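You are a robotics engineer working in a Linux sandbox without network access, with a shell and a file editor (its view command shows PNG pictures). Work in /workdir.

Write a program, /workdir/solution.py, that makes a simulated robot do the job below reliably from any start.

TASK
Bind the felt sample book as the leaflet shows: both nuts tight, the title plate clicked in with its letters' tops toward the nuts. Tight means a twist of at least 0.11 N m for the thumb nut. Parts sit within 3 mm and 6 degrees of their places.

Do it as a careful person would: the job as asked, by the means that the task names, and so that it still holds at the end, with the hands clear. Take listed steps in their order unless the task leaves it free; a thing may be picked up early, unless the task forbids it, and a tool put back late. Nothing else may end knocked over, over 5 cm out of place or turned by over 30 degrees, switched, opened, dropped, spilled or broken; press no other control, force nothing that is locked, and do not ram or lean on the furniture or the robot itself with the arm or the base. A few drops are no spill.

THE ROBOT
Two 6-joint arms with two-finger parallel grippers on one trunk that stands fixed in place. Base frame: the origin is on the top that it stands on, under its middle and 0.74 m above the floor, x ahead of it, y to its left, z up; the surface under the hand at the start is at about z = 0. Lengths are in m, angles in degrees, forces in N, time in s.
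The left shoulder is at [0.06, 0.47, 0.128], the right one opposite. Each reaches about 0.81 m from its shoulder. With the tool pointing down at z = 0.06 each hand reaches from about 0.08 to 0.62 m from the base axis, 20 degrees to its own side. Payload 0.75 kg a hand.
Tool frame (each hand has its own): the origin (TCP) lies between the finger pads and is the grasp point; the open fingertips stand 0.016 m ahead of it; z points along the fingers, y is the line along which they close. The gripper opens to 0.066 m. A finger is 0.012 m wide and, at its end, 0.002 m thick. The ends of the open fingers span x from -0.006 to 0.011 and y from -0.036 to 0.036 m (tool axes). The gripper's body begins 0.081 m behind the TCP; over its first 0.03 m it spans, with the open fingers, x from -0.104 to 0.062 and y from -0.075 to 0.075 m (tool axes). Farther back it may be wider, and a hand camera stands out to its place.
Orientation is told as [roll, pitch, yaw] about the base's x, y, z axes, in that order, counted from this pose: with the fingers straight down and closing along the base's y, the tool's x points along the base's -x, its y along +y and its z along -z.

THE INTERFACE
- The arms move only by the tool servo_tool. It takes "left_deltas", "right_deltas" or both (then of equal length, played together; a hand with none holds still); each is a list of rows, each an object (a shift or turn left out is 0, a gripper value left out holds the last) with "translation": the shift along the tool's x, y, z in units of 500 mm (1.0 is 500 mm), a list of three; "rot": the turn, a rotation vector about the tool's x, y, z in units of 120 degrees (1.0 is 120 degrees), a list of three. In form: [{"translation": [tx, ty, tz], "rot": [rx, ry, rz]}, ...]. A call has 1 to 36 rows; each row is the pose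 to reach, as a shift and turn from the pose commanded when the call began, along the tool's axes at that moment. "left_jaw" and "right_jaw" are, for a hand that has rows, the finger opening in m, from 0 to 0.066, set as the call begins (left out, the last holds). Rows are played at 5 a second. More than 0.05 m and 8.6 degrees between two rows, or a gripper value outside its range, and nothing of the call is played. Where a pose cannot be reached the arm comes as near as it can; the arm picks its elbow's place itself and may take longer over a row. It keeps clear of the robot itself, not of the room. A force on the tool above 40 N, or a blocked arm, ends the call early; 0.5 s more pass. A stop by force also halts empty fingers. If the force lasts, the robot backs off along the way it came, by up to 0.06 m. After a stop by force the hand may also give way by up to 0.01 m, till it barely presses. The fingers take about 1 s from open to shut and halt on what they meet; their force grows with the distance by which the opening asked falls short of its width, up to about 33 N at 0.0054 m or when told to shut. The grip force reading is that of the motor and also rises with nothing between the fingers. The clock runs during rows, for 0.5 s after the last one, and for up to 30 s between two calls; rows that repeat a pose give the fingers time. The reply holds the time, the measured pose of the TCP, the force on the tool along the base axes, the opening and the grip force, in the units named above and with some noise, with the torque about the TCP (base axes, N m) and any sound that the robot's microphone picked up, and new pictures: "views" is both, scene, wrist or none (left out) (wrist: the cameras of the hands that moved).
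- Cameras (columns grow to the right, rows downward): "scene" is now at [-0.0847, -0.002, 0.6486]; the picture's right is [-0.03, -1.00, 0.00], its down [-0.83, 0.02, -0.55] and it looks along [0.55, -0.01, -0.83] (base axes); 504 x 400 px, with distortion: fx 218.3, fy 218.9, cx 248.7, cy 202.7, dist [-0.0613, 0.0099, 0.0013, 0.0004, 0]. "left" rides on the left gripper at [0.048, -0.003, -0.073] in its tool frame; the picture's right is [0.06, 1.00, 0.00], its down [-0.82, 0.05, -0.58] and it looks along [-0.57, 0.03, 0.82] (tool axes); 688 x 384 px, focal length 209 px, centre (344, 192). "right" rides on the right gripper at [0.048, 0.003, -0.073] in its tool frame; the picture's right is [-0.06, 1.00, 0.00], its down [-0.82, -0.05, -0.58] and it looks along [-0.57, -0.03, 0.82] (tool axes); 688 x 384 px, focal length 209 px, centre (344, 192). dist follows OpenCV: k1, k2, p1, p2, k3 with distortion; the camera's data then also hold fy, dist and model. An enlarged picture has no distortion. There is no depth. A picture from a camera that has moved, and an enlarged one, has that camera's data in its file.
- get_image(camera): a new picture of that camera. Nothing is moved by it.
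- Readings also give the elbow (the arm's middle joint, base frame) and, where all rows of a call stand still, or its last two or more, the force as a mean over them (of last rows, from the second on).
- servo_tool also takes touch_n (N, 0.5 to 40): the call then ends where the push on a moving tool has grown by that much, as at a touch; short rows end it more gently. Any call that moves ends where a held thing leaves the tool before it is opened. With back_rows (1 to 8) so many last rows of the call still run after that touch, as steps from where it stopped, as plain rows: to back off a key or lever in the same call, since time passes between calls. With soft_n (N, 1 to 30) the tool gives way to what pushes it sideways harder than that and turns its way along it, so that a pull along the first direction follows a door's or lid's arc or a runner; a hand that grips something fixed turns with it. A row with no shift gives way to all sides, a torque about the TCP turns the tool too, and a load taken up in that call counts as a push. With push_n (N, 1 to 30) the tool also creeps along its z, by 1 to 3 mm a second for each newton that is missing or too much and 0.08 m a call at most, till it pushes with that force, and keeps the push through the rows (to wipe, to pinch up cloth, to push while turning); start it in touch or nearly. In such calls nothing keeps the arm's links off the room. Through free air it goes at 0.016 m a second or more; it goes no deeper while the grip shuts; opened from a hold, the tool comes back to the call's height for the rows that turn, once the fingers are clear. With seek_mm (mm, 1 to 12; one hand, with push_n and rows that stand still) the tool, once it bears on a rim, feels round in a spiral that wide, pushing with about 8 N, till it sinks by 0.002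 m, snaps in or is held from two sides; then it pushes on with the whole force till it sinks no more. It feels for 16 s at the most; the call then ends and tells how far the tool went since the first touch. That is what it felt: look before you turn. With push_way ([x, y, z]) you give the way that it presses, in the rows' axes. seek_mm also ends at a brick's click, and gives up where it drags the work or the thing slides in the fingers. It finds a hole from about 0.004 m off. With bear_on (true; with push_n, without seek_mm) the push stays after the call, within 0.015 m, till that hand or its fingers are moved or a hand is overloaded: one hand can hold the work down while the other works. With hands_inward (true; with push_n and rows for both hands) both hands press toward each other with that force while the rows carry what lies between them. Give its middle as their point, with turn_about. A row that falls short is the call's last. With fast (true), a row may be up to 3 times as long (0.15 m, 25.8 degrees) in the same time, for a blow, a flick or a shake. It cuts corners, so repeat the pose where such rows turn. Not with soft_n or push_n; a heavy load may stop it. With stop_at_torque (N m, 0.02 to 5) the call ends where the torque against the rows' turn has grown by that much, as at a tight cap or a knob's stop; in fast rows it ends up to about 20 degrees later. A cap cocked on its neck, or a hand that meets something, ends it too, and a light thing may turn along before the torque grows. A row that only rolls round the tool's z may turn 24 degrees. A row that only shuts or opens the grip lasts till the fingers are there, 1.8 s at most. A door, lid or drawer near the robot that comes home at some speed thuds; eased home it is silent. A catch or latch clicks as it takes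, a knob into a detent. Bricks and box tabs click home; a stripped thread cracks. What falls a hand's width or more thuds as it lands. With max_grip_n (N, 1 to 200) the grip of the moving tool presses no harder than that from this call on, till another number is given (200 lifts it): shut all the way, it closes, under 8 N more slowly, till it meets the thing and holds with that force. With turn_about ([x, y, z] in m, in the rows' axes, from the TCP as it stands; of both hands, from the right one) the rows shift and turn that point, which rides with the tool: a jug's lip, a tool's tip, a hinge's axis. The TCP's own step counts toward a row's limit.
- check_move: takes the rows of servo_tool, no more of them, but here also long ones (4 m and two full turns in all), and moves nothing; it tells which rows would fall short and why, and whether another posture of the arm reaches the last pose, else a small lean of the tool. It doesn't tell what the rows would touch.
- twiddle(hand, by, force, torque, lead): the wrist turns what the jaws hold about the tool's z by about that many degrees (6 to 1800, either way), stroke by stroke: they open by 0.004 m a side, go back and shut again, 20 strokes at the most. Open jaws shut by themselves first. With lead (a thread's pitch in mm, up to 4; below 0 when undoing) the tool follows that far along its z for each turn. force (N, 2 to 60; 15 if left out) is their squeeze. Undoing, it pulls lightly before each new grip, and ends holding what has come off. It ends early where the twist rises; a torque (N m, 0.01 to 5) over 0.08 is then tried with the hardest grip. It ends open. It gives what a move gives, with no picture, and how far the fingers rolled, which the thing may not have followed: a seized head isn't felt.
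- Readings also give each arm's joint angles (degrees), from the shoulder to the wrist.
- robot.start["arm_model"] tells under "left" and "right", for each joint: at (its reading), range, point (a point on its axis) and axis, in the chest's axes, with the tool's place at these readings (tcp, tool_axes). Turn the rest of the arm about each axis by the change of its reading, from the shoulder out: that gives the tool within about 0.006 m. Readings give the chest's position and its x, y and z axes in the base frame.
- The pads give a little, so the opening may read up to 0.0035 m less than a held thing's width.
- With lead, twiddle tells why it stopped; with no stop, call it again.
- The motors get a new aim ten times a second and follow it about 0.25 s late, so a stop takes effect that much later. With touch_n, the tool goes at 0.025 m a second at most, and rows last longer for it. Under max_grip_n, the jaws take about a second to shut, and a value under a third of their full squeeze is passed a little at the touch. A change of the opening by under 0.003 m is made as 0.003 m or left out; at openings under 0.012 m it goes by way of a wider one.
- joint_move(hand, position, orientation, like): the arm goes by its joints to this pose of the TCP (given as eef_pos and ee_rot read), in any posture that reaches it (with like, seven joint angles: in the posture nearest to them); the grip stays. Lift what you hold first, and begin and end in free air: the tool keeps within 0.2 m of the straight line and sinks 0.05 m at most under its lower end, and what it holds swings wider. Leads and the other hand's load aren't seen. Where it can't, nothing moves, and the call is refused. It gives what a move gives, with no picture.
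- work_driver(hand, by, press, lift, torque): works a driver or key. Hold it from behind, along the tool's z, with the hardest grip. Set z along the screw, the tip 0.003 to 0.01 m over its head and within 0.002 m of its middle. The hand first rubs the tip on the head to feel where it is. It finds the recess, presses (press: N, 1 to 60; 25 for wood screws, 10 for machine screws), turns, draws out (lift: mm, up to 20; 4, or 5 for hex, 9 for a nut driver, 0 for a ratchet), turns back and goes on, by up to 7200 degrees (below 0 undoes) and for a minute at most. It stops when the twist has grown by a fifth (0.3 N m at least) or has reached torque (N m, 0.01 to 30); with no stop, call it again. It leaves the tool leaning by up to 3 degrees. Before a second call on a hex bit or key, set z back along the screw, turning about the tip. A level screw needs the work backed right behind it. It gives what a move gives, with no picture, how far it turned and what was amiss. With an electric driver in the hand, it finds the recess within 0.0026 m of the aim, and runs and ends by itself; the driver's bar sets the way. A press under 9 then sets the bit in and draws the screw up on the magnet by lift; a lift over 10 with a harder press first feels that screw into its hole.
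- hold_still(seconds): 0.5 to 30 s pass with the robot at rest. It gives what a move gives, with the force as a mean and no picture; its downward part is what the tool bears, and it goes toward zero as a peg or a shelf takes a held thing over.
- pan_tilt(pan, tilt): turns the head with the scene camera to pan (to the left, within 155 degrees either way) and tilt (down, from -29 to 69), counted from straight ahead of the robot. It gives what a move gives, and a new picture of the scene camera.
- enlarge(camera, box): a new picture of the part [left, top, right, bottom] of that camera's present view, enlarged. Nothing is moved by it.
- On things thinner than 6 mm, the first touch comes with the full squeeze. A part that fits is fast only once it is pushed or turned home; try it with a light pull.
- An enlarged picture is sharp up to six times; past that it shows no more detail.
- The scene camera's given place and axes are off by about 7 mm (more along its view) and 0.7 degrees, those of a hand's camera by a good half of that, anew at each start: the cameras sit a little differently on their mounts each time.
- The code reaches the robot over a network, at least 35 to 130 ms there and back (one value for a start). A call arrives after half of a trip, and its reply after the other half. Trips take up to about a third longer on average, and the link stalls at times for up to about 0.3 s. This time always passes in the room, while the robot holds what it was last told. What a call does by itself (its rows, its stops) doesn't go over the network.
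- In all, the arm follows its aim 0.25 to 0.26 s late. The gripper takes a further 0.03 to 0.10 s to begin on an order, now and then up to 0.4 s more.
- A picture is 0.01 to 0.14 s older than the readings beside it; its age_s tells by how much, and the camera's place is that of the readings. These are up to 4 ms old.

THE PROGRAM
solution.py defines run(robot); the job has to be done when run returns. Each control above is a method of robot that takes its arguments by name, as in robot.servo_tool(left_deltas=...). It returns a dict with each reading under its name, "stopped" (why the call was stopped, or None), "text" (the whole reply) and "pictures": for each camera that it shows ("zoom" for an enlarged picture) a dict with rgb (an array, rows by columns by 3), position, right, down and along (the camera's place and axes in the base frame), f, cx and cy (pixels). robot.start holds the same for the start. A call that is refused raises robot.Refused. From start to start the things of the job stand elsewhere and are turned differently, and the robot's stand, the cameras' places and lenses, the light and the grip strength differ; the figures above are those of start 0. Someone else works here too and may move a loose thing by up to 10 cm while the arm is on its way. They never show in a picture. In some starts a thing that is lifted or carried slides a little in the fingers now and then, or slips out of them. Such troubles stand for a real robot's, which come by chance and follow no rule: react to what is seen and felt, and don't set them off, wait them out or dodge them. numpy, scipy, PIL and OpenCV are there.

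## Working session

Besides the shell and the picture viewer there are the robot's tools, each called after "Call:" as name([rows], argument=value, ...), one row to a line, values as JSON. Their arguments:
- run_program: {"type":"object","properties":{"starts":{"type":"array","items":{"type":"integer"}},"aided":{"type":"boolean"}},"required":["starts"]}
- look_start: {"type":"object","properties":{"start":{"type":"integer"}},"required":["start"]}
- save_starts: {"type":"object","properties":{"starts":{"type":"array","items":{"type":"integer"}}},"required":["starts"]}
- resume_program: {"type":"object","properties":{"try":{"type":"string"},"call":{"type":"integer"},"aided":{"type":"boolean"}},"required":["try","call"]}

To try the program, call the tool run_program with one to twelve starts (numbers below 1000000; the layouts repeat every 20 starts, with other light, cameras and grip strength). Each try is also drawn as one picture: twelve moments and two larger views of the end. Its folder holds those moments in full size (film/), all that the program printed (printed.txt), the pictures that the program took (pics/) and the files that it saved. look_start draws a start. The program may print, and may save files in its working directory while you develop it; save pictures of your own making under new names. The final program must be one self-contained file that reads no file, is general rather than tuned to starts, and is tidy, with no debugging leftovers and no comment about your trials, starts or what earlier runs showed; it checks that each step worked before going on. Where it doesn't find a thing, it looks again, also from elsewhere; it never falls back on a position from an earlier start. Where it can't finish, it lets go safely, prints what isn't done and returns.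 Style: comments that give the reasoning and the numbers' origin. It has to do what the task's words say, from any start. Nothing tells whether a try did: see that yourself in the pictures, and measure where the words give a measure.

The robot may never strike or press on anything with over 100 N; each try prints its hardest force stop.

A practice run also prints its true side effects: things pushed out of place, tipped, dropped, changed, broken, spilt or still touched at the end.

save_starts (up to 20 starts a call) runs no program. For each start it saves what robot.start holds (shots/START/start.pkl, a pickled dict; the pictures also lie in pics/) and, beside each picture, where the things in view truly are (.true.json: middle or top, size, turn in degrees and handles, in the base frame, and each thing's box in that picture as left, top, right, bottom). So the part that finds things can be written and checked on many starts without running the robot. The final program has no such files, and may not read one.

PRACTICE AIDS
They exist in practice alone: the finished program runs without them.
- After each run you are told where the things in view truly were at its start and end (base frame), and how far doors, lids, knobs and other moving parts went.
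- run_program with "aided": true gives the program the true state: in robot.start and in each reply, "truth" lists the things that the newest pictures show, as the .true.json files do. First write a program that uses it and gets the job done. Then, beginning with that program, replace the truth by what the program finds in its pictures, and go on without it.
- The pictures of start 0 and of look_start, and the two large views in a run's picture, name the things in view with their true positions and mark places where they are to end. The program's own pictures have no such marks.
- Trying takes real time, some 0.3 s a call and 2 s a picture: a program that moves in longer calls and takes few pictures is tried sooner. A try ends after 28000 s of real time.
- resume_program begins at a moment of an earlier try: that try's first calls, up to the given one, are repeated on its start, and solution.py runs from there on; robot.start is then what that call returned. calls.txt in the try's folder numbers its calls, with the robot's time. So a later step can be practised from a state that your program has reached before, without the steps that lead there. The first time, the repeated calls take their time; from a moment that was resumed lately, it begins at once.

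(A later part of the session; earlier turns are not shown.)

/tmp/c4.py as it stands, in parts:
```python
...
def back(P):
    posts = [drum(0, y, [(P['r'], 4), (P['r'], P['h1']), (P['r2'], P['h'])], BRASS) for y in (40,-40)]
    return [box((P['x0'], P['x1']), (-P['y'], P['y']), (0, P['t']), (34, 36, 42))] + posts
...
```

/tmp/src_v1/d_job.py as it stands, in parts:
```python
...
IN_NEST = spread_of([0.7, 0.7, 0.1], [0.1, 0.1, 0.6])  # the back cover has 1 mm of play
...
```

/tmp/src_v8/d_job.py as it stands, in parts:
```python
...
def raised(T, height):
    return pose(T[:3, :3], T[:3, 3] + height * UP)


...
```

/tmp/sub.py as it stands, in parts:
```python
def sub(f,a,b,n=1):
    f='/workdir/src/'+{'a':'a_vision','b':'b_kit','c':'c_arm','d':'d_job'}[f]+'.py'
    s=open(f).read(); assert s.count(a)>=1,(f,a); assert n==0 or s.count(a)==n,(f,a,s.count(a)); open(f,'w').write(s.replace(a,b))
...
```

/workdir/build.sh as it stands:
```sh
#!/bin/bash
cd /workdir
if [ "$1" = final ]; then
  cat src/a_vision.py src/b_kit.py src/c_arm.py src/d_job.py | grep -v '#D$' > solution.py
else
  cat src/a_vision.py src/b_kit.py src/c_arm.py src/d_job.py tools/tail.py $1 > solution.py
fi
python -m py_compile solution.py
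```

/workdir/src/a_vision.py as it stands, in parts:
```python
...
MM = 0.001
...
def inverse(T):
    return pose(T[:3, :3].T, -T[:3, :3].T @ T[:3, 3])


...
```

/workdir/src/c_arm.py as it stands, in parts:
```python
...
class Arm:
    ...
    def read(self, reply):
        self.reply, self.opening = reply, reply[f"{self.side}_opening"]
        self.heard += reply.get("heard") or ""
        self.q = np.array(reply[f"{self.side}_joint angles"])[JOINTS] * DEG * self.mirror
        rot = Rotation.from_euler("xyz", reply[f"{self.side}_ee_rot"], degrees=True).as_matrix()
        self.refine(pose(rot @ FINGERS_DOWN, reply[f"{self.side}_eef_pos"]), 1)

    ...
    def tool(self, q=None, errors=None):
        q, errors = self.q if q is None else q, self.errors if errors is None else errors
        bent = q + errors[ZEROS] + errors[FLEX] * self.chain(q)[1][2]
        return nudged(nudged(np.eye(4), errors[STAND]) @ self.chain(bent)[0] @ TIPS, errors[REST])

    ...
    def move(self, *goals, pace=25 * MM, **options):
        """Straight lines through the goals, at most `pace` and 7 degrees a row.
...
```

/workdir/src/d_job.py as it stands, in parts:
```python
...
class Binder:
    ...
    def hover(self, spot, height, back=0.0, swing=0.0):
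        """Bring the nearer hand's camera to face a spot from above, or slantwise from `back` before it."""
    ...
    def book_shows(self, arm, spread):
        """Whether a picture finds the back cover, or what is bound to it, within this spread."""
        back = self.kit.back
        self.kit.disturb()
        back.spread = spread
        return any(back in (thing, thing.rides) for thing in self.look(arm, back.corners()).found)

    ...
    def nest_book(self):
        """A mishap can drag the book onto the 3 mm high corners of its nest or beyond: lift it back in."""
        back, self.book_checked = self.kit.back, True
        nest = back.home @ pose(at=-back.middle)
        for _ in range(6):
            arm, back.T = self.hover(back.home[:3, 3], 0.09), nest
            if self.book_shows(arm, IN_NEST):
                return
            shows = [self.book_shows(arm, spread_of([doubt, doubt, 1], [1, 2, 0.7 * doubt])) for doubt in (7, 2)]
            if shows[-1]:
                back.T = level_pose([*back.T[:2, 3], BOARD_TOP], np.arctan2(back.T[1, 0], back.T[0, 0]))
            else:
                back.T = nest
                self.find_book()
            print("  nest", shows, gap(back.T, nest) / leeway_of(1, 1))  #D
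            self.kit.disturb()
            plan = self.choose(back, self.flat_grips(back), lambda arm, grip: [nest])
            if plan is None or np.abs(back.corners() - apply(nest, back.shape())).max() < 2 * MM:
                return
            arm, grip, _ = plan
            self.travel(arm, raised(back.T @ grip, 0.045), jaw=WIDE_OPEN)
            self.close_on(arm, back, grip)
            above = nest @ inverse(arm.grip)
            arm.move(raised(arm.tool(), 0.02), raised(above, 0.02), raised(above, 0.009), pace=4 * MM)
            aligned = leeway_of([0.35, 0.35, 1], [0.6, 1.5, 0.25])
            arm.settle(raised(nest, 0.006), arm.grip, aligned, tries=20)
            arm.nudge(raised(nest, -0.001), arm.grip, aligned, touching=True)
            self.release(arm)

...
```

Call:
run_program(starts=[133,121,123,136,140,146])

```text
start 133: the program ran to its end; ended at 359 s after 224 calls; force stops 0; side effects: none; picture: runs/053_start133/film.png
truly, at the start (base frame, m): green sample leaf middle [0.275, 0.164, 0.022], turned -90.0 degrees; spacer strip middle [0.275, 0.325, 0.022], turned -90.0 degrees; blue sample leaf middle [0.455, -0.186, 0.022], turned -90.0 degrees; spacer strip middle [0.365, 0.325, 0.022], turned -90.0 degrees; red sample leaf middle [0.455, 0.164, 0.022], turned -90.0 degrees; spacer strip middle [0.455, 0.325, 0.022], turned -90.0 degrees; yellow sample leaf middle [0.275, -0.186, 0.022], turned -90.0 degrees; spacer strip middle [0.275, -0.345, 0.022], turned -90.0 degrees; pink sample leaf middle [0.365, 0.164, 0.022], turned -90.0 degrees; spacer strip middle [0.365, -0.345, 0.022], turned -90.0 degrees; front cover middle [0.365, -0.181, 0.023], turned -90.0 degrees; thumb nut middle [0.478, 0.058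, 0.019], turned -97.0 degrees; thumb nut middle [0.361, -0.031, 0.019], turned -80.0 degrees; title plate middle [0.465, -0.01, 0.023], turned -90.0 degrees; back cover middle [0.305, -0.01, 0.033], turned -90.0 degrees; sample book kit board middle [0.365, -0.01, 0.01], turned -90.0 degrees
truly, at the end (base frame, m): green sample leaf middle [0.306, -0.013, 0.019], turned -90.0 degrees; spacer strip middle [0.324, -0.01, 0.021], turned 90.0 degrees; blue sample leaf middle [0.306, -0.012, 0.024], turned -90.0 degrees; spacer strip middle [0.365, 0.325, 0.022], turned -90.0 degrees; red sample leaf middle [0.455, 0.163, 0.022], turned -90.0 degrees; spacer strip middle [0.455, 0.325, 0.022], turned -90.0 degrees; yellow sample leaf middle [0.275, -0.187, 0.022], turned -90.0 degrees; spacer strip middle [0.275, -0.345, 0.022], turned -90.0 degrees; pink sample leaf middle [0.365, 0.163, 0.022], turned -90.0 degrees; spacer strip middle [0.365, -0.345, 0.022], turned -90.0 degrees; front cover middle [0.365, -0.181, 0.023], turned -90.0 degrees; thumb nut middle [0.478, 0.058, 0.019], turned -97.0 degrees; thumb nut middle [0.361, -0.031, 0.019], turned -80.0 degrees; title plate middle [0.465, -0.01, 0.023], turned -90.0 degrees; back cover middle [0.306, -0.011, 0.033], turned -90.0 degrees; sample book kit board middle [0.365, -0.01, 0.01], turned -90.0 degrees
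SABOTAGE after 1 [  8.55 -26.5    3.     0.     0.    11.08]
spacer 1: the book is not where it was
real 234 cpu 36

start 121: the program ran to its end; ended at 411 s after 268 calls; force stops 0; side effects: none; picture: runs/053_start121/film.png
truly, at the start (base frame, m): green sample leaf middle [0.275, 0.164, 0.022], turned -90.0 degrees; spacer strip middle [0.275, 0.325, 0.022], turned -90.0 degrees; blue sample leaf middle [0.455, -0.186, 0.022], turned -90.0 degrees; spacer strip middle [0.365, 0.325, 0.022], turned -90.0 degrees; red sample leaf middle [0.455, 0.164, 0.022], turned -90.0 degrees; spacer strip middle [0.455, 0.325, 0.022], turned -90.0 degrees; yellow sample leaf middle [0.275, -0.186, 0.022], turned -90.0 degrees; spacer strip middle [0.275, -0.345, 0.022], turned -90.0 degrees; pink sample leaf middle [0.365, 0.164, 0.022], turned -90.0 degrees; spacer strip middle [0.365, -0.345, 0.022], turned -90.0 degrees; front cover middle [0.365, -0.181, 0.023], turned -90.0 degrees; thumb nut middle [0.47, 0.05, 0.019], turned 125.0 degrees; thumb nut middle [0.456, -0.071, 0.019], turned 67.0 degrees; title plate middle [0.465, -0.01, 0.023], turned -90.0 degrees; back cover middle [0.305, -0.01, 0.033], turned -90.0 degrees; sample book kit board middle [0.365, -0.01, 0.01], turned -90.0 degrees
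truly, at the end (base frame, m): green sample leaf middle [0.304, -0.012, 0.019], turned -90.0 degrees; spacer strip middle [0.322, -0.01, 0.021], turned -90.0 degrees; blue sample leaf middle [0.304, -0.012, 0.024], turned -90.0 degrees; spacer strip middle [0.322, -0.011, 0.026], turned -90.0 degrees; red sample leaf middle [0.455, 0.164, 0.022], turned -90.0 degrees; spacer strip middle [0.455, 0.325, 0.022], turned -90.0 degrees; yellow sample leaf middle [0.275, -0.186, 0.022], turned -90.0 degrees; spacer strip middle [0.275, -0.345, 0.022], turned -90.0 degrees; pink sample leaf middle [0.365, 0.164, 0.022], turned -90.0 degrees; spacer strip middle [0.365, -0.345, 0.022], turned -90.0 degrees; front cover middle [0.365, -0.181, 0.023], turned -90.0 degrees; thumb nut middle [0.47, 0.05, 0.019], turned 125.0 degrees; thumb nut middle [0.456, -0.071, 0.019], turned 67.0 degrees; title plate middle [0.465, -0.01, 0.023], turned -90.0 degrees; back cover middle [0.305, -0.011, 0.033], turned -90.0 degrees; sample book kit board middle [0.365, -0.01, 0.01], turned -90.0 degrees
SABOTAGE after 2 [ 59.33 -31.58   3.     0.     0.    -2.25]
blue leaf: the book is not where it was
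blue leaf: stopped in row 13 (right hand): the held thing left the tool; the commanded pose is now the measured one
real 277 cpu 36

start 123: the program ran to its end; ended at 349 s after 218 calls; force stops 0; side effects: none; picture: runs/053_start123/film.png
truly, at the start (base frame, m): green sample leaf middle [0.275, 0.164, 0.022], turned -90.0 degrees; spacer strip middle [0.275, 0.325, 0.022], turned -90.0 degrees; blue sample leaf middle [0.455, -0.186, 0.022], turned -90.0 degrees; spacer strip middle [0.365, 0.325, 0.022], turned -90.0 degrees; red sample leaf middle [0.455, 0.164, 0.022], turned -90.0 degrees; spacer strip middle [0.455, 0.325, 0.022], turned -90.0 degrees; yellow sample leaf middle [0.275, -0.186, 0.022], turned -90.0 degrees; spacer strip middle [0.275, -0.345, 0.022], turned -90.0 degrees; pink sample leaf middle [0.365, 0.164, 0.022], turned -90.0 degrees; spacer strip middle [0.365, -0.345, 0.022], turned -90.0 degrees; front cover middle [0.365, -0.181, 0.023], turned -90.0 degrees; thumb nut middle [0.49, 0.051, 0.019], turned 110.0 degrees; thumb nut middle [0.377, -0.03, 0.019], turned -80.0 degrees; title plate middle [0.465, -0.01, 0.023], turned -90.0 degrees; back cover middle [0.305, -0.01, 0.033], turned -90.0 degrees; sample book kit board middle [0.365, -0.01, 0.01], turned -90.0 degrees
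truly, at the end (base frame, m): green sample leaf middle [0.311, -0.008, 0.021], turned -97.0 degrees; blue sample leaf middle [0.312, -0.008, 0.026], turned -96.0 degrees; spacer strip middle [0.325, -0.009, 0.029], turned -89.0 degrees; red sample leaf middle [0.455, 0.163, 0.022], turned -90.0 degrees; spacer strip middle [0.455, 0.325, 0.022], turned -90.0 degrees; yellow sample leaf middle [0.275, -0.187, 0.022], turned -90.0 degrees; spacer strip middle [0.275, -0.345, 0.022], turned -90.0 degrees; pink sample leaf middle [0.365, 0.163, 0.022], turned -90.0 degrees; spacer strip middle [0.365, -0.345, 0.022], turned -90.0 degrees; front cover middle [0.365, -0.181, 0.023], turned -90.0 degrees; thumb nut middle [0.49, 0.051, 0.019], turned 110.0 degrees; thumb nut middle [0.377, -0.03, 0.019], turned -80.0 degrees; title plate middle [0.465, -0.01, 0.023], turned -90.0 degrees; back cover middle [0.312, -0.006, 0.035], turned -97.0 degrees; sample book kit board middle [0.365, -0.01, 0.01], turned -90.0 degrees
SABOTAGE after 2 [-23.71  16.     3.     0.     0.    -3.93]
blue leaf: the book is not where it was
real 233 cpu 37

start 136: the program ran to its end; ended at 365 s after 223 calls; force stops 0; side effects: none; picture: runs/053_start136/film.png
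truly, at the start (base frame, m): green sample leaf middle [0.275, 0.164, 0.022], turned -90.0 degrees; spacer strip middle [0.275, 0.325, 0.022], turned -90.0 degrees; blue sample leaf middle [0.455, -0.186, 0.022], turned -90.0 degrees; spacer strip middle [0.365, 0.325, 0.022], turned -90.0 degrees; red sample leaf middle [0.455, 0.164, 0.022], turned -90.0 degrees; spacer strip middle [0.455, 0.325, 0.022], turned -90.0 degrees; yellow sample leaf middle [0.275, -0.186, 0.022], turned -90.0 degrees; spacer strip middle [0.275, -0.345, 0.022], turned -90.0 degrees; pink sample leaf middle [0.365, 0.164, 0.022], turned -90.0 degrees; spacer strip middle [0.365, -0.345, 0.022], turned -90.0 degrees; front cover middle [0.365, -0.181, 0.023], turned -90.0 degrees; thumb nut middle [0.367, -0.071, 0.019], turned -84.0 degrees; thumb nut middle [0.428, 0.046, 0.019], turned 131.0 degrees; title plate middle [0.465, -0.01, 0.023], turned -90.0 degrees; back cover middle [0.305, -0.01, 0.033], turned -90.0 degrees; sample book kit board middle [0.365, -0.01, 0.01], turned -90.0 degrees
truly, at the end (base frame, m): green sample leaf middle [0.305, -0.012, 0.019], turned -90.0 degrees; blue sample leaf middle [0.305, -0.011, 0.024], turned -90.0 degrees; spacer strip middle [0.323, -0.01, 0.025], turned -90.0 degrees; red sample leaf middle [0.306, -0.012, 0.029], turned -89.0 degrees; spacer strip middle [0.455, 0.325, 0.022], turned -90.0 degrees; yellow sample leaf middle [0.275, -0.186, 0.022], turned -90.0 degrees; spacer strip middle [0.275, -0.345, 0.022], turned -90.0 degrees; pink sample leaf middle [0.365, 0.164, 0.022], turned -90.0 degrees; spacer strip middle [0.365, -0.345, 0.022], turned -90.0 degrees; front cover middle [0.365, -0.181, 0.023], turned -90.0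 degrees; thumb nut middle [0.367, -0.071, 0.019], turned -84.0 degrees; thumb nut middle [0.428, 0.046, 0.019], turned 131.0 degrees; title plate middle [0.465, -0.01, 0.023], turned -90.0 degrees; back cover middle [0.305, -0.01, 0.033], turned -90.0 degrees; sample book kit board middle [0.365, -0.01, 0.01], turned -90.0 degrees
SABOTAGE after 3 [45.41 34.95  3.    0.    0.    8.3 ]
spacer 2: the book is not where it was
real 244 cpu 38

start 140: the program ran to its end; ended at 343 s after 208 calls; force stops 0; side effects: none; picture: runs/053_start140/film.png
truly, at the start (base frame, m): green sample leaf middle [0.275, 0.164, 0.022], turned -90.0 degrees; spacer strip middle [0.275, 0.325, 0.022], turned -90.0 degrees; blue sample leaf middle [0.455, -0.186, 0.022], turned -90.0 degrees; spacer strip middle [0.365, 0.325, 0.022], turned -90.0 degrees; red sample leaf middle [0.455, 0.164, 0.022], turned -90.0 degrees; spacer strip middle [0.455, 0.325, 0.022], turned -90.0 degrees; yellow sample leaf middle [0.275, -0.186, 0.022], turned -90.0 degrees; spacer strip middle [0.275, -0.345, 0.022], turned -90.0 degrees; pink sample leaf middle [0.365, 0.164, 0.022], turned -90.0 degrees; spacer strip middle [0.365, -0.345, 0.022], turned -90.0 degrees; front cover middle [0.365, -0.181, 0.023], turned -90.0 degrees; thumb nut middle [0.43, 0.059, 0.019], turned 75.0 degrees; thumb nut middle [0.388, 0.02, 0.019], turned -176.0 degrees; title plate middle [0.465, -0.01, 0.023], turned -90.0 degrees; back cover middle [0.305, -0.01, 0.033], turned -90.0 degrees; sample book kit board middle [0.365, -0.01, 0.01], turned -90.0 degrees
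truly, at the end (base frame, m): green sample leaf middle [0.284, -0.041, 0.022], turned -79.0 degrees; blue sample leaf middle [0.286, -0.04, 0.026], turned -79.0 degrees; spacer strip middle [0.303, -0.036, 0.027], turned 101.0 degrees; red sample leaf middle [0.285, -0.041, 0.031], turned -79.0 degrees; spacer strip middle [0.455, 0.325, 0.022], turned -90.0 degrees; yellow sample leaf middle [0.275, -0.186, 0.022], turned -90.0 degrees; spacer strip middle [0.275, -0.345, 0.022], turned -90.0 degrees; pink sample leaf middle [0.365, 0.164, 0.022], turned -90.0 degrees; spacer strip middle [0.365, -0.345, 0.022], turned -90.0 degrees; front cover middle [0.365, -0.181, 0.023], turned -90.0 degrees; thumb nut middle [0.43, 0.059, 0.019], turned 75.0 degrees; thumb nut middle [0.388, 0.02, 0.019], turned -176.0 degrees; title plate middle [0.465, -0.01, 0.023], turned -90.0 degrees; back cover middle [0.285, -0.039, 0.035], turned -79.0 degrees; sample book kit board middle [0.365, -0.01, 0.01], turned -90.0 degrees
SABOTAGE after 3 [-16.82 -27.16   3.     0.     0.    11.78]
spacer 2: the book is not where it was
real 229 cpu 39

start 146: the program ran to its end; ended at 300 s after 194 calls; force stops 0; side effects: none; picture: runs/053_start146/film.png
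truly, at the start (base frame, m): green sample leaf middle [0.275, 0.114, 0.022], turned -90.0 degrees; spacer strip middle [0.275, 0.275, 0.022], turned -90.0 degrees; blue sample leaf middle [0.455, -0.236, 0.022], turned -90.0 degrees; spacer strip middle [0.365, 0.275, 0.022], turned -90.0 degrees; red sample leaf middle [0.455, 0.114, 0.022], turned -90.0 degrees; spacer strip middle [0.455, 0.275, 0.022], turned -90.0 degrees; yellow sample leaf middle [0.275, -0.236, 0.022], turned -90.0 degrees; spacer strip middle [0.275, -0.395, 0.022], turned -90.0 degrees; pink sample leaf middle [0.365, 0.114, 0.022], turned -90.0 degrees; spacer strip middle [0.365, -0.395, 0.022], turned -90.0 degrees; front cover middle [0.365, -0.231, 0.023], turned -90.0 degrees; thumb nut middle [0.423, -0.029, 0.019], turned -172.0 degrees; thumb nut middle [0.387, -0.145, 0.019], turned 150.0 degrees; title plate middle [0.465, -0.06, 0.023], turned -90.0 degrees; back cover middle [0.305, -0.06, 0.033], turned -90.0 degrees; sample book kit board middle [0.365, -0.06, 0.01], turned -90.0 degrees
truly, at the end (base frame, m): green sample leaf middle [0.307, -0.061, 0.021], turned -92.0 degrees; blue sample leaf middle [0.308, -0.06, 0.026], turned -92.0 degrees; spacer strip middle [0.326, -0.06, 0.027], turned -91.0 degrees; red sample leaf middle [0.455, 0.114, 0.022], turned -90.0 degrees; spacer strip middle [0.455, 0.275, 0.022], turned -90.0 degrees; yellow sample leaf middle [0.275, -0.236, 0.022], turned -90.0 degrees; spacer strip middle [0.275, -0.395, 0.022], turned -90.0 degrees; pink sample leaf middle [0.365, 0.114, 0.022], turned -90.0 degrees; spacer strip middle [0.365, -0.395, 0.022], turned -90.0 degrees; front cover middle [0.365, -0.231, 0.023], turned -90.0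 degrees; thumb nut middle [0.423, -0.029, 0.019], turned -172.0 degrees; thumb nut middle [0.387, -0.145, 0.019], turned 150.0 degrees; title plate middle [0.465, -0.06, 0.023], turned -90.0 degrees; back cover middle [0.308, -0.059, 0.035], turned -92.0 degrees; sample book kit board middle [0.365, -0.06, 0.01], turned -90.0 degrees
SABOTAGE after 2 [ 12.5  -28.15   3.     0.     0.   -17.08]
blue leaf: the book is not where it was
real 210 cpu 35
```

```bash
cd /workdir && for s in 123 140 146; do echo "#### $s"; sed -n '/SABOTAGE/,$p' runs/053_start$s/trace.txt | grep -v "aligned\|centred\|engaged" | cut -c1-170 | head -48; done
```

```text
#### 123
SABOTAGE after 2 [-23.71  16.     3.     0.     0.    -3.93]
== blue leaf
  look 20 call 102 right blur 1.4 met 0.90 of 560 back cover:0/0 thumb nut:2/9 thumb nut:3/5
  shut 0.0509 [ -18.96    2.9     0.05 1000.  ]
  look 21 call 108 right blur 1.5 met 0.77 of 708 back cover:0/15 blue leaf:189/274 thumb nut:82/84 thumb nut:6/15
  look 22 call 109 right blur 0.6 met 0.77 of 707 back cover:0/15 blue leaf:195/277 thumb nut:81/84 thumb nut:6/15
blue leaf: the book is not where it was
  look 23 call 117 right blur 1.3 met 0.56 of 416 back cover:0/37 thumb nut:30/30 thumb nut:0/0
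  candidate [ 442.16 -191.79   20.  ]
  look 24 call 119 right blur 1.0 met 0.68 of 453 back cover:0/21 thumb nut:30/34 thumb nut:0/0
  ways [(162, 1), (148, 0), (142, 1), (140, 1), (140, 1), (139, 1), (139, 1), (139, 0)] [ 460.27 -192.56   20.19]
  look 25 call 121 right blur 1.8 met 0.40 of 731 back cover:19/167 thumb nut:60/60 thumb nut:0/0
  look 26 call 122 right blur 0.8 met 0.39 of 753 back cover:18/167 thumb nut:58/60 thumb nut:0/0
  look 27 call 123 right blur 0.7 met 0.41 of 715 back cover:21/161 thumb nut:58/59 thumb nut:0/0
  look 28 call 125 right blur 0.9 met 0.97 of 439 thumb nut:23/23 thumb nut:5/5
  candidate [270.75   1.25  20.  ]
  look 29 call 128 left blur 0.9 met 0.89 of 464 thumb nut:20/20 thumb nut:9/17
  ways [(283, 2), (281, 4), (278, 2), (275, 2), (271, 3)] [288.46  -0.74  15.46]
  nest [False, False] [-23.54  15.26   3.46   2.25  -1.9   -4.27]
  shut 0.0547 [ -18.86    2.98    3.89 1000.  ]
  look 30 call 160 right blur 1.6 met 0.84 of 763 back cover:80/151 thumb nut:59/59 thumb nut:0/0
  look 31 call 162 right blur 1.2 met 0.90 of 556 back cover:0/0 thumb nut:5/9 thumb nut:1/5
  shut 0.0509 [ -18.2     3.68    0.62 1000.  ]
  look 32 call 170 right blur 1.2 met 0.94 of 639 back cover:13/19 blue leaf:212/236 thumb nut:77/79 thumb nut:1/2
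   back moved [ 0.53  0.65  0.02 -0.01  0.02 -0.24] grip [ 0.07  0.68  0.08 -0.04 -0.03  0.24]
   beside [-23.     1.77   6.36  -0.06  -0.15   0.11] [2.2, 5.4, 0.0]
  look 33 call 178 right blur 0.7 met 0.95 of 597 back cover:7/8 blue leaf:214/226 thumb nut:70/74 thumb nut:0/0
   back moved [ 0.26 -0.09  0.   -0.    0.    0.12] grip [ 0.03 -0.03  0.02 -0.13 -0.1   0.06]
   seen [-0.53 -1.36 -4.89 -1.09  0.58 -0.07] [-1.9, -2.2, -1.2]
   ledge [ -0.49  -0.39 -13.91  -1.36   0.71  -0.07] [2.2, 4.0, -0.2]
  look 34 call 185 right blur 0.5 met 0.96 of 712 back cover:61/66 thumb nut:75/77 thumb nut:11/20
  lies True 0.99 [ 0.2   0.51  1.61  0.29  0.06 -0.06]
== spacer 2
  look 35 call 188 left blur 1.2 met 0.89 of 502 back cover:6/7 thumb nut:1/3 thumb nut:0/0
  shut 0.0148 [   0.49   -2.96    0.6  1000.  ]
  look 36 call 194 left blur 1.3 met 0.85 of 575 back cover:42/79 spacer 2:110/124 thumb nut:56/56 thumb nut:0/0
  look 37 call 196 left blur 0.7 met 0.83 of 589 back cover:45/90 spacer 2:116/126 thumb nut:55/60 thumb nut:0/0
   back moved [ 0.14  0.05  0.02 -0.    0.03 -0.05] grip [-0.    0.08  0.01 -0.07  0.07 -0.02]
   beside [-14.73   0.48   5.16   0.34   0.12   0.16] [0.1, -0.1, -0.8]
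  look 38 call 201 left blur 0.7 met 0.78 of 473 back cover:1/9 spacer 2:103/116 thumb nut:48/48 thumb nut:0/0
   back moved [ 0.34  0.2  -0.01  0.    0.    0.15] grip [ 0.08  0.01  0.13 -0.78  7.06 -0.11]
   seen [ 0.33 -0.84 -3.52  7.92 -0.47 -0.1 ] [-2.1, 3.2, -0.9]
   ledge [ -0.71   1.63 -14.89   3.6   -0.2    0.15] [-2.3, 3.2, -0.7]
   down [  1.34  -0.48 -24.64  -0.43   0.04   0.3 ] [0.2, 0.0, 4.1]
   down [  1.26  -0.69 -24.67  -0.58   0.16   0.03] [-1.4, 2.9, 3.0]
  look 39 call 216 left blur 0.9 met 0.66 of 558 back cover:20/63 thumb nut:48/49 thumb nut:0/0
  look 40 call 217 left blur 0.4 met 0.69 of 575 back cover:18/65 thumb nut:48/48 thumb nut:0/0
  lies True 0.98 [-0.25 -0.01  0.4   0.01  0.04  0.17]
#### 140
SABOTAGE after 3 [-16.82 -27.16   3.     0.     0.    11.78]
== spacer 2
  look 24 call 135 left blur 1.2 met 0.92 of 543 back cover:0/5 thumb nut:0/1 thumb nut:3/4
  shut 0.0148 [  -0.53   -3.3     0.15 1000.  ]
  look 25 call 140 left blur 1.4 met 0.59 of 641 back cover:2/91 spacer 2:87/134 thumb nut:91/91 thumb nut:0/0
  look 26 call 141 left blur 0.5 met 0.59 of 650 back cover:1/86 spacer 2:91/145 thumb nut:90/90 thumb nut:0/0
spacer 2: the book is not where it was
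  look 27 call 149 left blur 1.4 met 0.82 of 442 back cover:2/21 thumb nut:0/0 thumb nut:0/0
  candidate [367.21 323.57  20.  ]
  look 28 call 151 left blur 1.6 met 0.78 of 162 back cover:0/0 thumb nut:0/0 thumb nut:0/0
  ways [(137, 0), (129, 3), (128, 0), (128, 0), (126, 0), (125, 0), (125, 0), (125, 0)] [365.79 323.77  20.24]
  look 29 call 154 right blur 1.9 met 0.42 of 702 back cover:12/117 thumb nut:46/46 thumb nut:0/0
  look 30 call 155 right blur 0.9 met 0.42 of 667 back cover:8/89 thumb nut:47/47 thumb nut:0/0
  look 31 call 156 right blur 0.7 met 0.43 of 675 back cover:8/97 thumb nut:47/47 thumb nut:0/0
  look 32 call 158 right blur 0.8 met 0.96 of 458 thumb nut:20/20 thumb nut:12/12
  candidate [288.75 -41.25  20.  ]
  look 33 call 160 right blur 1.0 met 0.90 of 462 thumb nut:16/16 thumb nut:13/13
  ways [(90, 4), (78, 0), (77, 1), (62, 2), (59, 2), (59, 4), (56, 0)] [307.83 -38.43  14.68]
  nest [False, False] [-16.17 -26.43   2.68  -0.27  -4.2   12.  ]
  look 34 call 163 left blur 1.5 met 0.96 of 445 back cover:0/0 thumb nut:0/0 thumb nut:0/0
  shut 0.0148 [   0.34   -3.22    0.82 1000.  ]
  look 35 call 169 left blur 1.5 met 0.76 of 606 back cover:41/99 spacer 2:128/142 thumb nut:89/107 thumb nut:0/0
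   back moved [-0.3   0.31  0.03 -0.04  0.01 -0.14] grip [-0.68  0.07  0.19 -0.25 -0.22  0.05]
   beside [-11.47  -4.59   5.88  -0.08  -0.3    0.12] [-1.1, 1.6, -1.2]
  look 36 call 174 left blur 0.8 met 0.88 of 467 back cover:0/17 spacer 2:115/130 thumb nut:93/112 thumb nut:0/0
   back moved [-0.53  0.17  0.03 -0.02  0.04 -0.46] grip [ 0.18  0.04 -0.03 -0.26 -0.14  0.02]
   seen [ 1.45  0.74 -6.22  0.82 -0.07  0.34] [2.4, -3.1, 0.7]
   ledge [  0.3    0.99 -17.87   1.76   0.33  -0.2 ] [-2.5, 4.6, -0.8]
  look 37 call 181 left blur 0.7 met 0.75 of 509 back cover:15/75 thumb nut:86/89 thumb nut:0/0
  lies True 1.00 [-0.38 -0.09 -0.34 -0.05 -0.16  0.01]
== red leaf
  look 38 call 183 left blur 1.0 met 0.93 of 506 back cover:0/0 thumb nut:9/14 thumb nut:9/16
  shut 0.0507 [ -18.4    -2.9     0.04 1000.  ]
  look 39 call 188 left blur 1.3 met 0.87 of 625 back cover:4/14 red leaf:214/227 thumb nut:70/89 thumb nut:0/0
  look 40 call 190 left blur 0.6 met 0.85 of 545 back cover:3/14 red leaf:187/203 thumb nut:65/86 thumb nut:0/0
   back moved [-0.1   0.07 -0.    0.    0.01 -0.06] grip [ 0.07 -0.   -0.1  -0.13  0.01  0.04]
   beside [-18.4   -4.42   6.28  -0.11  -0.21   0.08] [1.2, -3.2, -0.1]
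  look 41 call 200 left blur 0.6 met 0.90 of 533 back cover:2/10 red leaf:210/214 thumb nut:76/92 thumb nut:0/0
   back moved [ 0.2  -0.09  0.    0.    0.    0.01] grip [-0.03  0.01  0.05  0.05 -0.08 -0.04]
   seen [ 0.41  0.55 -3.64  0.56  0.07 -0.06] [0.6, -4.3, 1.2]
   ledge [  1.11   0.61 -15.13   1.35   0.08   0.21] [0.4, 0.1, -1.3]
  look 42 call 207 left blur 0.7 met 0.92 of 621 back cover:2/17 thumb nut:80/92 thumb nut:0/0
  lies True 0.98 [-0.22 -0.29  0.18 -0.39  2.11  0.1 ]
real 229 cpu 39
#### 146
SABOTAGE after 2 [ 12.5  -28.15   3.     0.     0.   -17.08]
== blue leaf
  look 21 call 101 right blur 1.3 met 0.89 of 594 back cover:0/0 thumb nut:4/7 thumb nut:10/14
  shut 0.0509 [ -19.36    3.69    0.17 1000.  ]
  look 22 call 108 right blur 1.4 met 0.79 of 661 back cover:1/18 blue leaf:208/272 thumb nut:38/48 thumb nut:0/0
  look 23 call 109 right blur 0.6 met 0.82 of 652 back cover:2/20 blue leaf:219/268 thumb nut:38/48 thumb nut:0/0
blue leaf: the book is not where it was
  look 24 call 120 right blur 1.2 met 0.73 of 399 back cover:5/14 thumb nut:26/26 thumb nut:41/41
  candidate [ 456.15 -242.66   20.  ]
  look 25 call 122 right blur 1.0 met 0.86 of 363 back cover:0/0 thumb nut:0/0 thumb nut:55/55
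  ways [(195, 0), (176, 0), (175, 0), (173, 0), (172, 0), (172, 0), (169, 0), (165, 0)] [ 473.59 -243.27   20.33]
  look 26 call 124 right blur 1.8 met 0.38 of 836 back cover:22/176 thumb nut:7/7 thumb nut:78/80
  look 27 call 125 right blur 0.8 met 0.41 of 776 back cover:9/116 thumb nut:6/6 thumb nut:79/82
  look 28 call 126 right blur 0.7 met 0.42 of 805 back cover:9/114 thumb nut:9/9 thumb nut:83/85
  look 29 call 128 right blur 0.7 met 0.97 of 543 thumb nut:20/20 thumb nut:36/36
  candidate [320.25 -89.75  20.  ]
  look 30 call 130 right blur 0.8 met 0.94 of 537 thumb nut:26/26 thumb nut:43/43
  ways [(245, 3), (243, 3), (240, 3), (238, 4), (215, 5)] [336.99 -95.67  16.48]
  nest [False, False] [ 12.99 -27.67   4.48  -2.76  -1.83 -17.08]
  shut 0.0549 [ -17.71    4.43    3.41 1000.  ]
  look 31 call 142 right blur 1.2 met 0.77 of 766 back cover:87/159 thumb nut:10/10 thumb nut:79/82
  look 32 call 144 right blur 1.1 met 0.89 of 609 back cover:0/0 thumb nut:6/12 thumb nut:10/13
  shut 0.0509 [ -18.28    3.6     0.22 1000.  ]
  look 33 call 152 right blur 1.1 met 0.90 of 573 back cover:1/16 blue leaf:204/231 thumb nut:34/43 thumb nut:0/0
   back moved [ 0.34  0.18  0.01  0.   -0.   -0.56] grip [ 0.74  0.33 -0.38 -0.02  0.24  0.02]
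   beside [-21.35   1.26   6.73  -0.3   -0.03   0.52] [1.8, 4.0, -0.5]
  look 34 call 157 right blur 0.7 met 0.93 of 526 back cover:4/7 blue leaf:201/220 thumb nut:24/34 thumb nut:0/0
   back moved [ 0.39  0.88  0.01 -0.02  0.01  0.19] grip [-0.11  0.01  0.13 -0.18 -0.03  0.05]
   seen [-0.47 -1.01 -4.65 -0.75  0.92 -0.12] [0.4, 2.0, -0.1]
   ledge [ -0.78  -1.87 -12.89  -1.37   1.28  -0.32] [-1.4, -2.1, -0.5]
  look 35 call 163 right blur 0.6 met 0.93 of 660 back cover:59/64 thumb nut:40/47 thumb nut:0/0
  lies True 0.99 [ 0.69  0.14  1.25  0.06  0.71 -0.31]
== spacer 2
  look 36 call 166 left blur 1.3 met 0.91 of 521 back cover:5/7 thumb nut:1/2 thumb nut:1/2
  shut 0.0148 [   0.04   -3.76    1.18 1000.  ]
  look 37 call 171 left blur 1.5 met 0.87 of 668 back cover:42/81 spacer 2:121/127 thumb nut:93/99 thumb nut:0/0
  look 38 call 173 left blur 0.8 met 0.88 of 628 back cover:50/68 spacer 2:128/139 thumb nut:83/95 thumb nut:0/0
   back moved [ 0.24 -0.13  0.06  0.01  0.06  0.22] grip [ 0.07  0.   -0.16  0.25  0.04 -0.07]
   beside [-12.36  -1.23   5.28  -0.28   0.13  -0.29] [4.2, -9.2, 1.8]
  look 39 call 179 left blur 0.9 met 0.94 of 587 back cover:4/9 spacer 2:102/121 thumb nut:113/123 thumb nut:0/0
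   back moved [ 0.66 -0.06  0.04  0.04  0.01 -0.17] grip [-0.61  0.24  1.31  0.1  -0.6   0.18]
   seen [-0.75 -0.57 -4.83 -0.12  0.8  -0.24] [-3.8, 7.6, -1.6]
   ledge [ -0.57  -0.16 -11.31   0.53   0.01  -0.19] [-2.7, 3.7, 0.0]
   ledge [ -0.5   -1.11 -12.6    0.27  -0.17  -0.35] [3.3, -7.6, 3.1]
  look 40 call 193 left blur 0.7 met 0.89 of 661 back cover:34/74 thumb nut:97/97 thumb nut:0/0
  lies True 1.00 [-0.58  0.02  0.53  0.03 -0.2   0.18]
real 210 cpu 35
```

```bash
cd /workdir && python - <<'E'
exec(open('/tmp/sub.py').read())
sub('d','''        for _ in range(6):
            arm, back.T = self.hover(back.home[:3, 3], 0.09), nest
            if self.book_shows(arm, IN_NEST):
                return
''','''        for lifts in range(6):
            arm, back.T = self.hover(back.home[:3, 3], 0.09), nest
            if not lifts and self.book_shows(arm, IN_NEST):
                return
''')
sub('d','''            above = nest @ inverse(arm.grip)
            arm.move(raised(arm.tool(), 0.02), raised(above, 0.02), raised(above, 0.009), pace=4 * MM)
''','''            arm.move(raised(arm.tool(), 0.02), raised(nest, 0.02) @ inverse(arm.grip), pace=4 * MM)
            back.T = arm.tool() @ arm.grip
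            self.book_shows(arm, IN_NEST)  # this tells how it sits in the fingers
            arm.move(raised(nest, 0.009) @ inverse(arm.grip), pace=4 * MM)
''')
E
./build.sh tools/movebook.py; sed -n '/def nest_book/,/def release/p' src/d_job.py
```

```text
    def nest_book(self):
        """A mishap can drag the book onto the 3 mm high corners of its nest or beyond: lift it back in."""
        back, self.book_checked = self.kit.back, True
        nest = back.home @ pose(at=-back.middle)
        for lifts in range(6):
            arm, back.T = self.hover(back.home[:3, 3], 0.09), nest
            if not lifts and self.book_shows(arm, IN_NEST):
                return
            shows = [self.book_shows(arm, spread_of([doubt, doubt, 1], [1, 2, 0.7 * doubt])) for doubt in (7, 2)]
            if shows[-1]:
                back.T = level_pose([*back.T[:2, 3], BOARD_TOP], np.arctan2(back.T[1, 0], back.T[0, 0]))
            else:
                back.T = nest
                self.find_book()
            print("  nest", shows, gap(back.T, nest) / leeway_of(1, 1))  #D
            self.kit.disturb()
            plan = self.choose(back, self.flat_grips(back), lambda arm, grip: [nest])
            if plan is None or np.abs(back.corners() - apply(nest, back.shape())).max() < 2 * MM:
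                return
            arm, grip, _ = plan
            self.travel(arm, raised(back.T @ grip, 0.045), jaw=WIDE_OPEN)
            self.close_on(arm, back, grip)
            arm.move(raised(arm.tool(), 0.02), raised(nest, 0.02) @ inverse(arm.grip), pace=4 * MM)
            back.T = arm.tool() @ arm.grip
            self.book_shows(arm, IN_NEST)  # this tells how it sits in the fingers
            arm.move(raised(nest, 0.009) @ inverse(arm.grip), pace=4 * MM)
            aligned = leeway_of([0.35, 0.35, 1], [0.6, 1.5, 0.25])
            arm.settle(raised(nest, 0.006), arm.grip, aligned, tries=20)
            arm.nudge(raised(nest, -0.001), arm.grip, aligned, touching=True)
            self.release(arm)

    def release(self, arm, rise=0.04):
```

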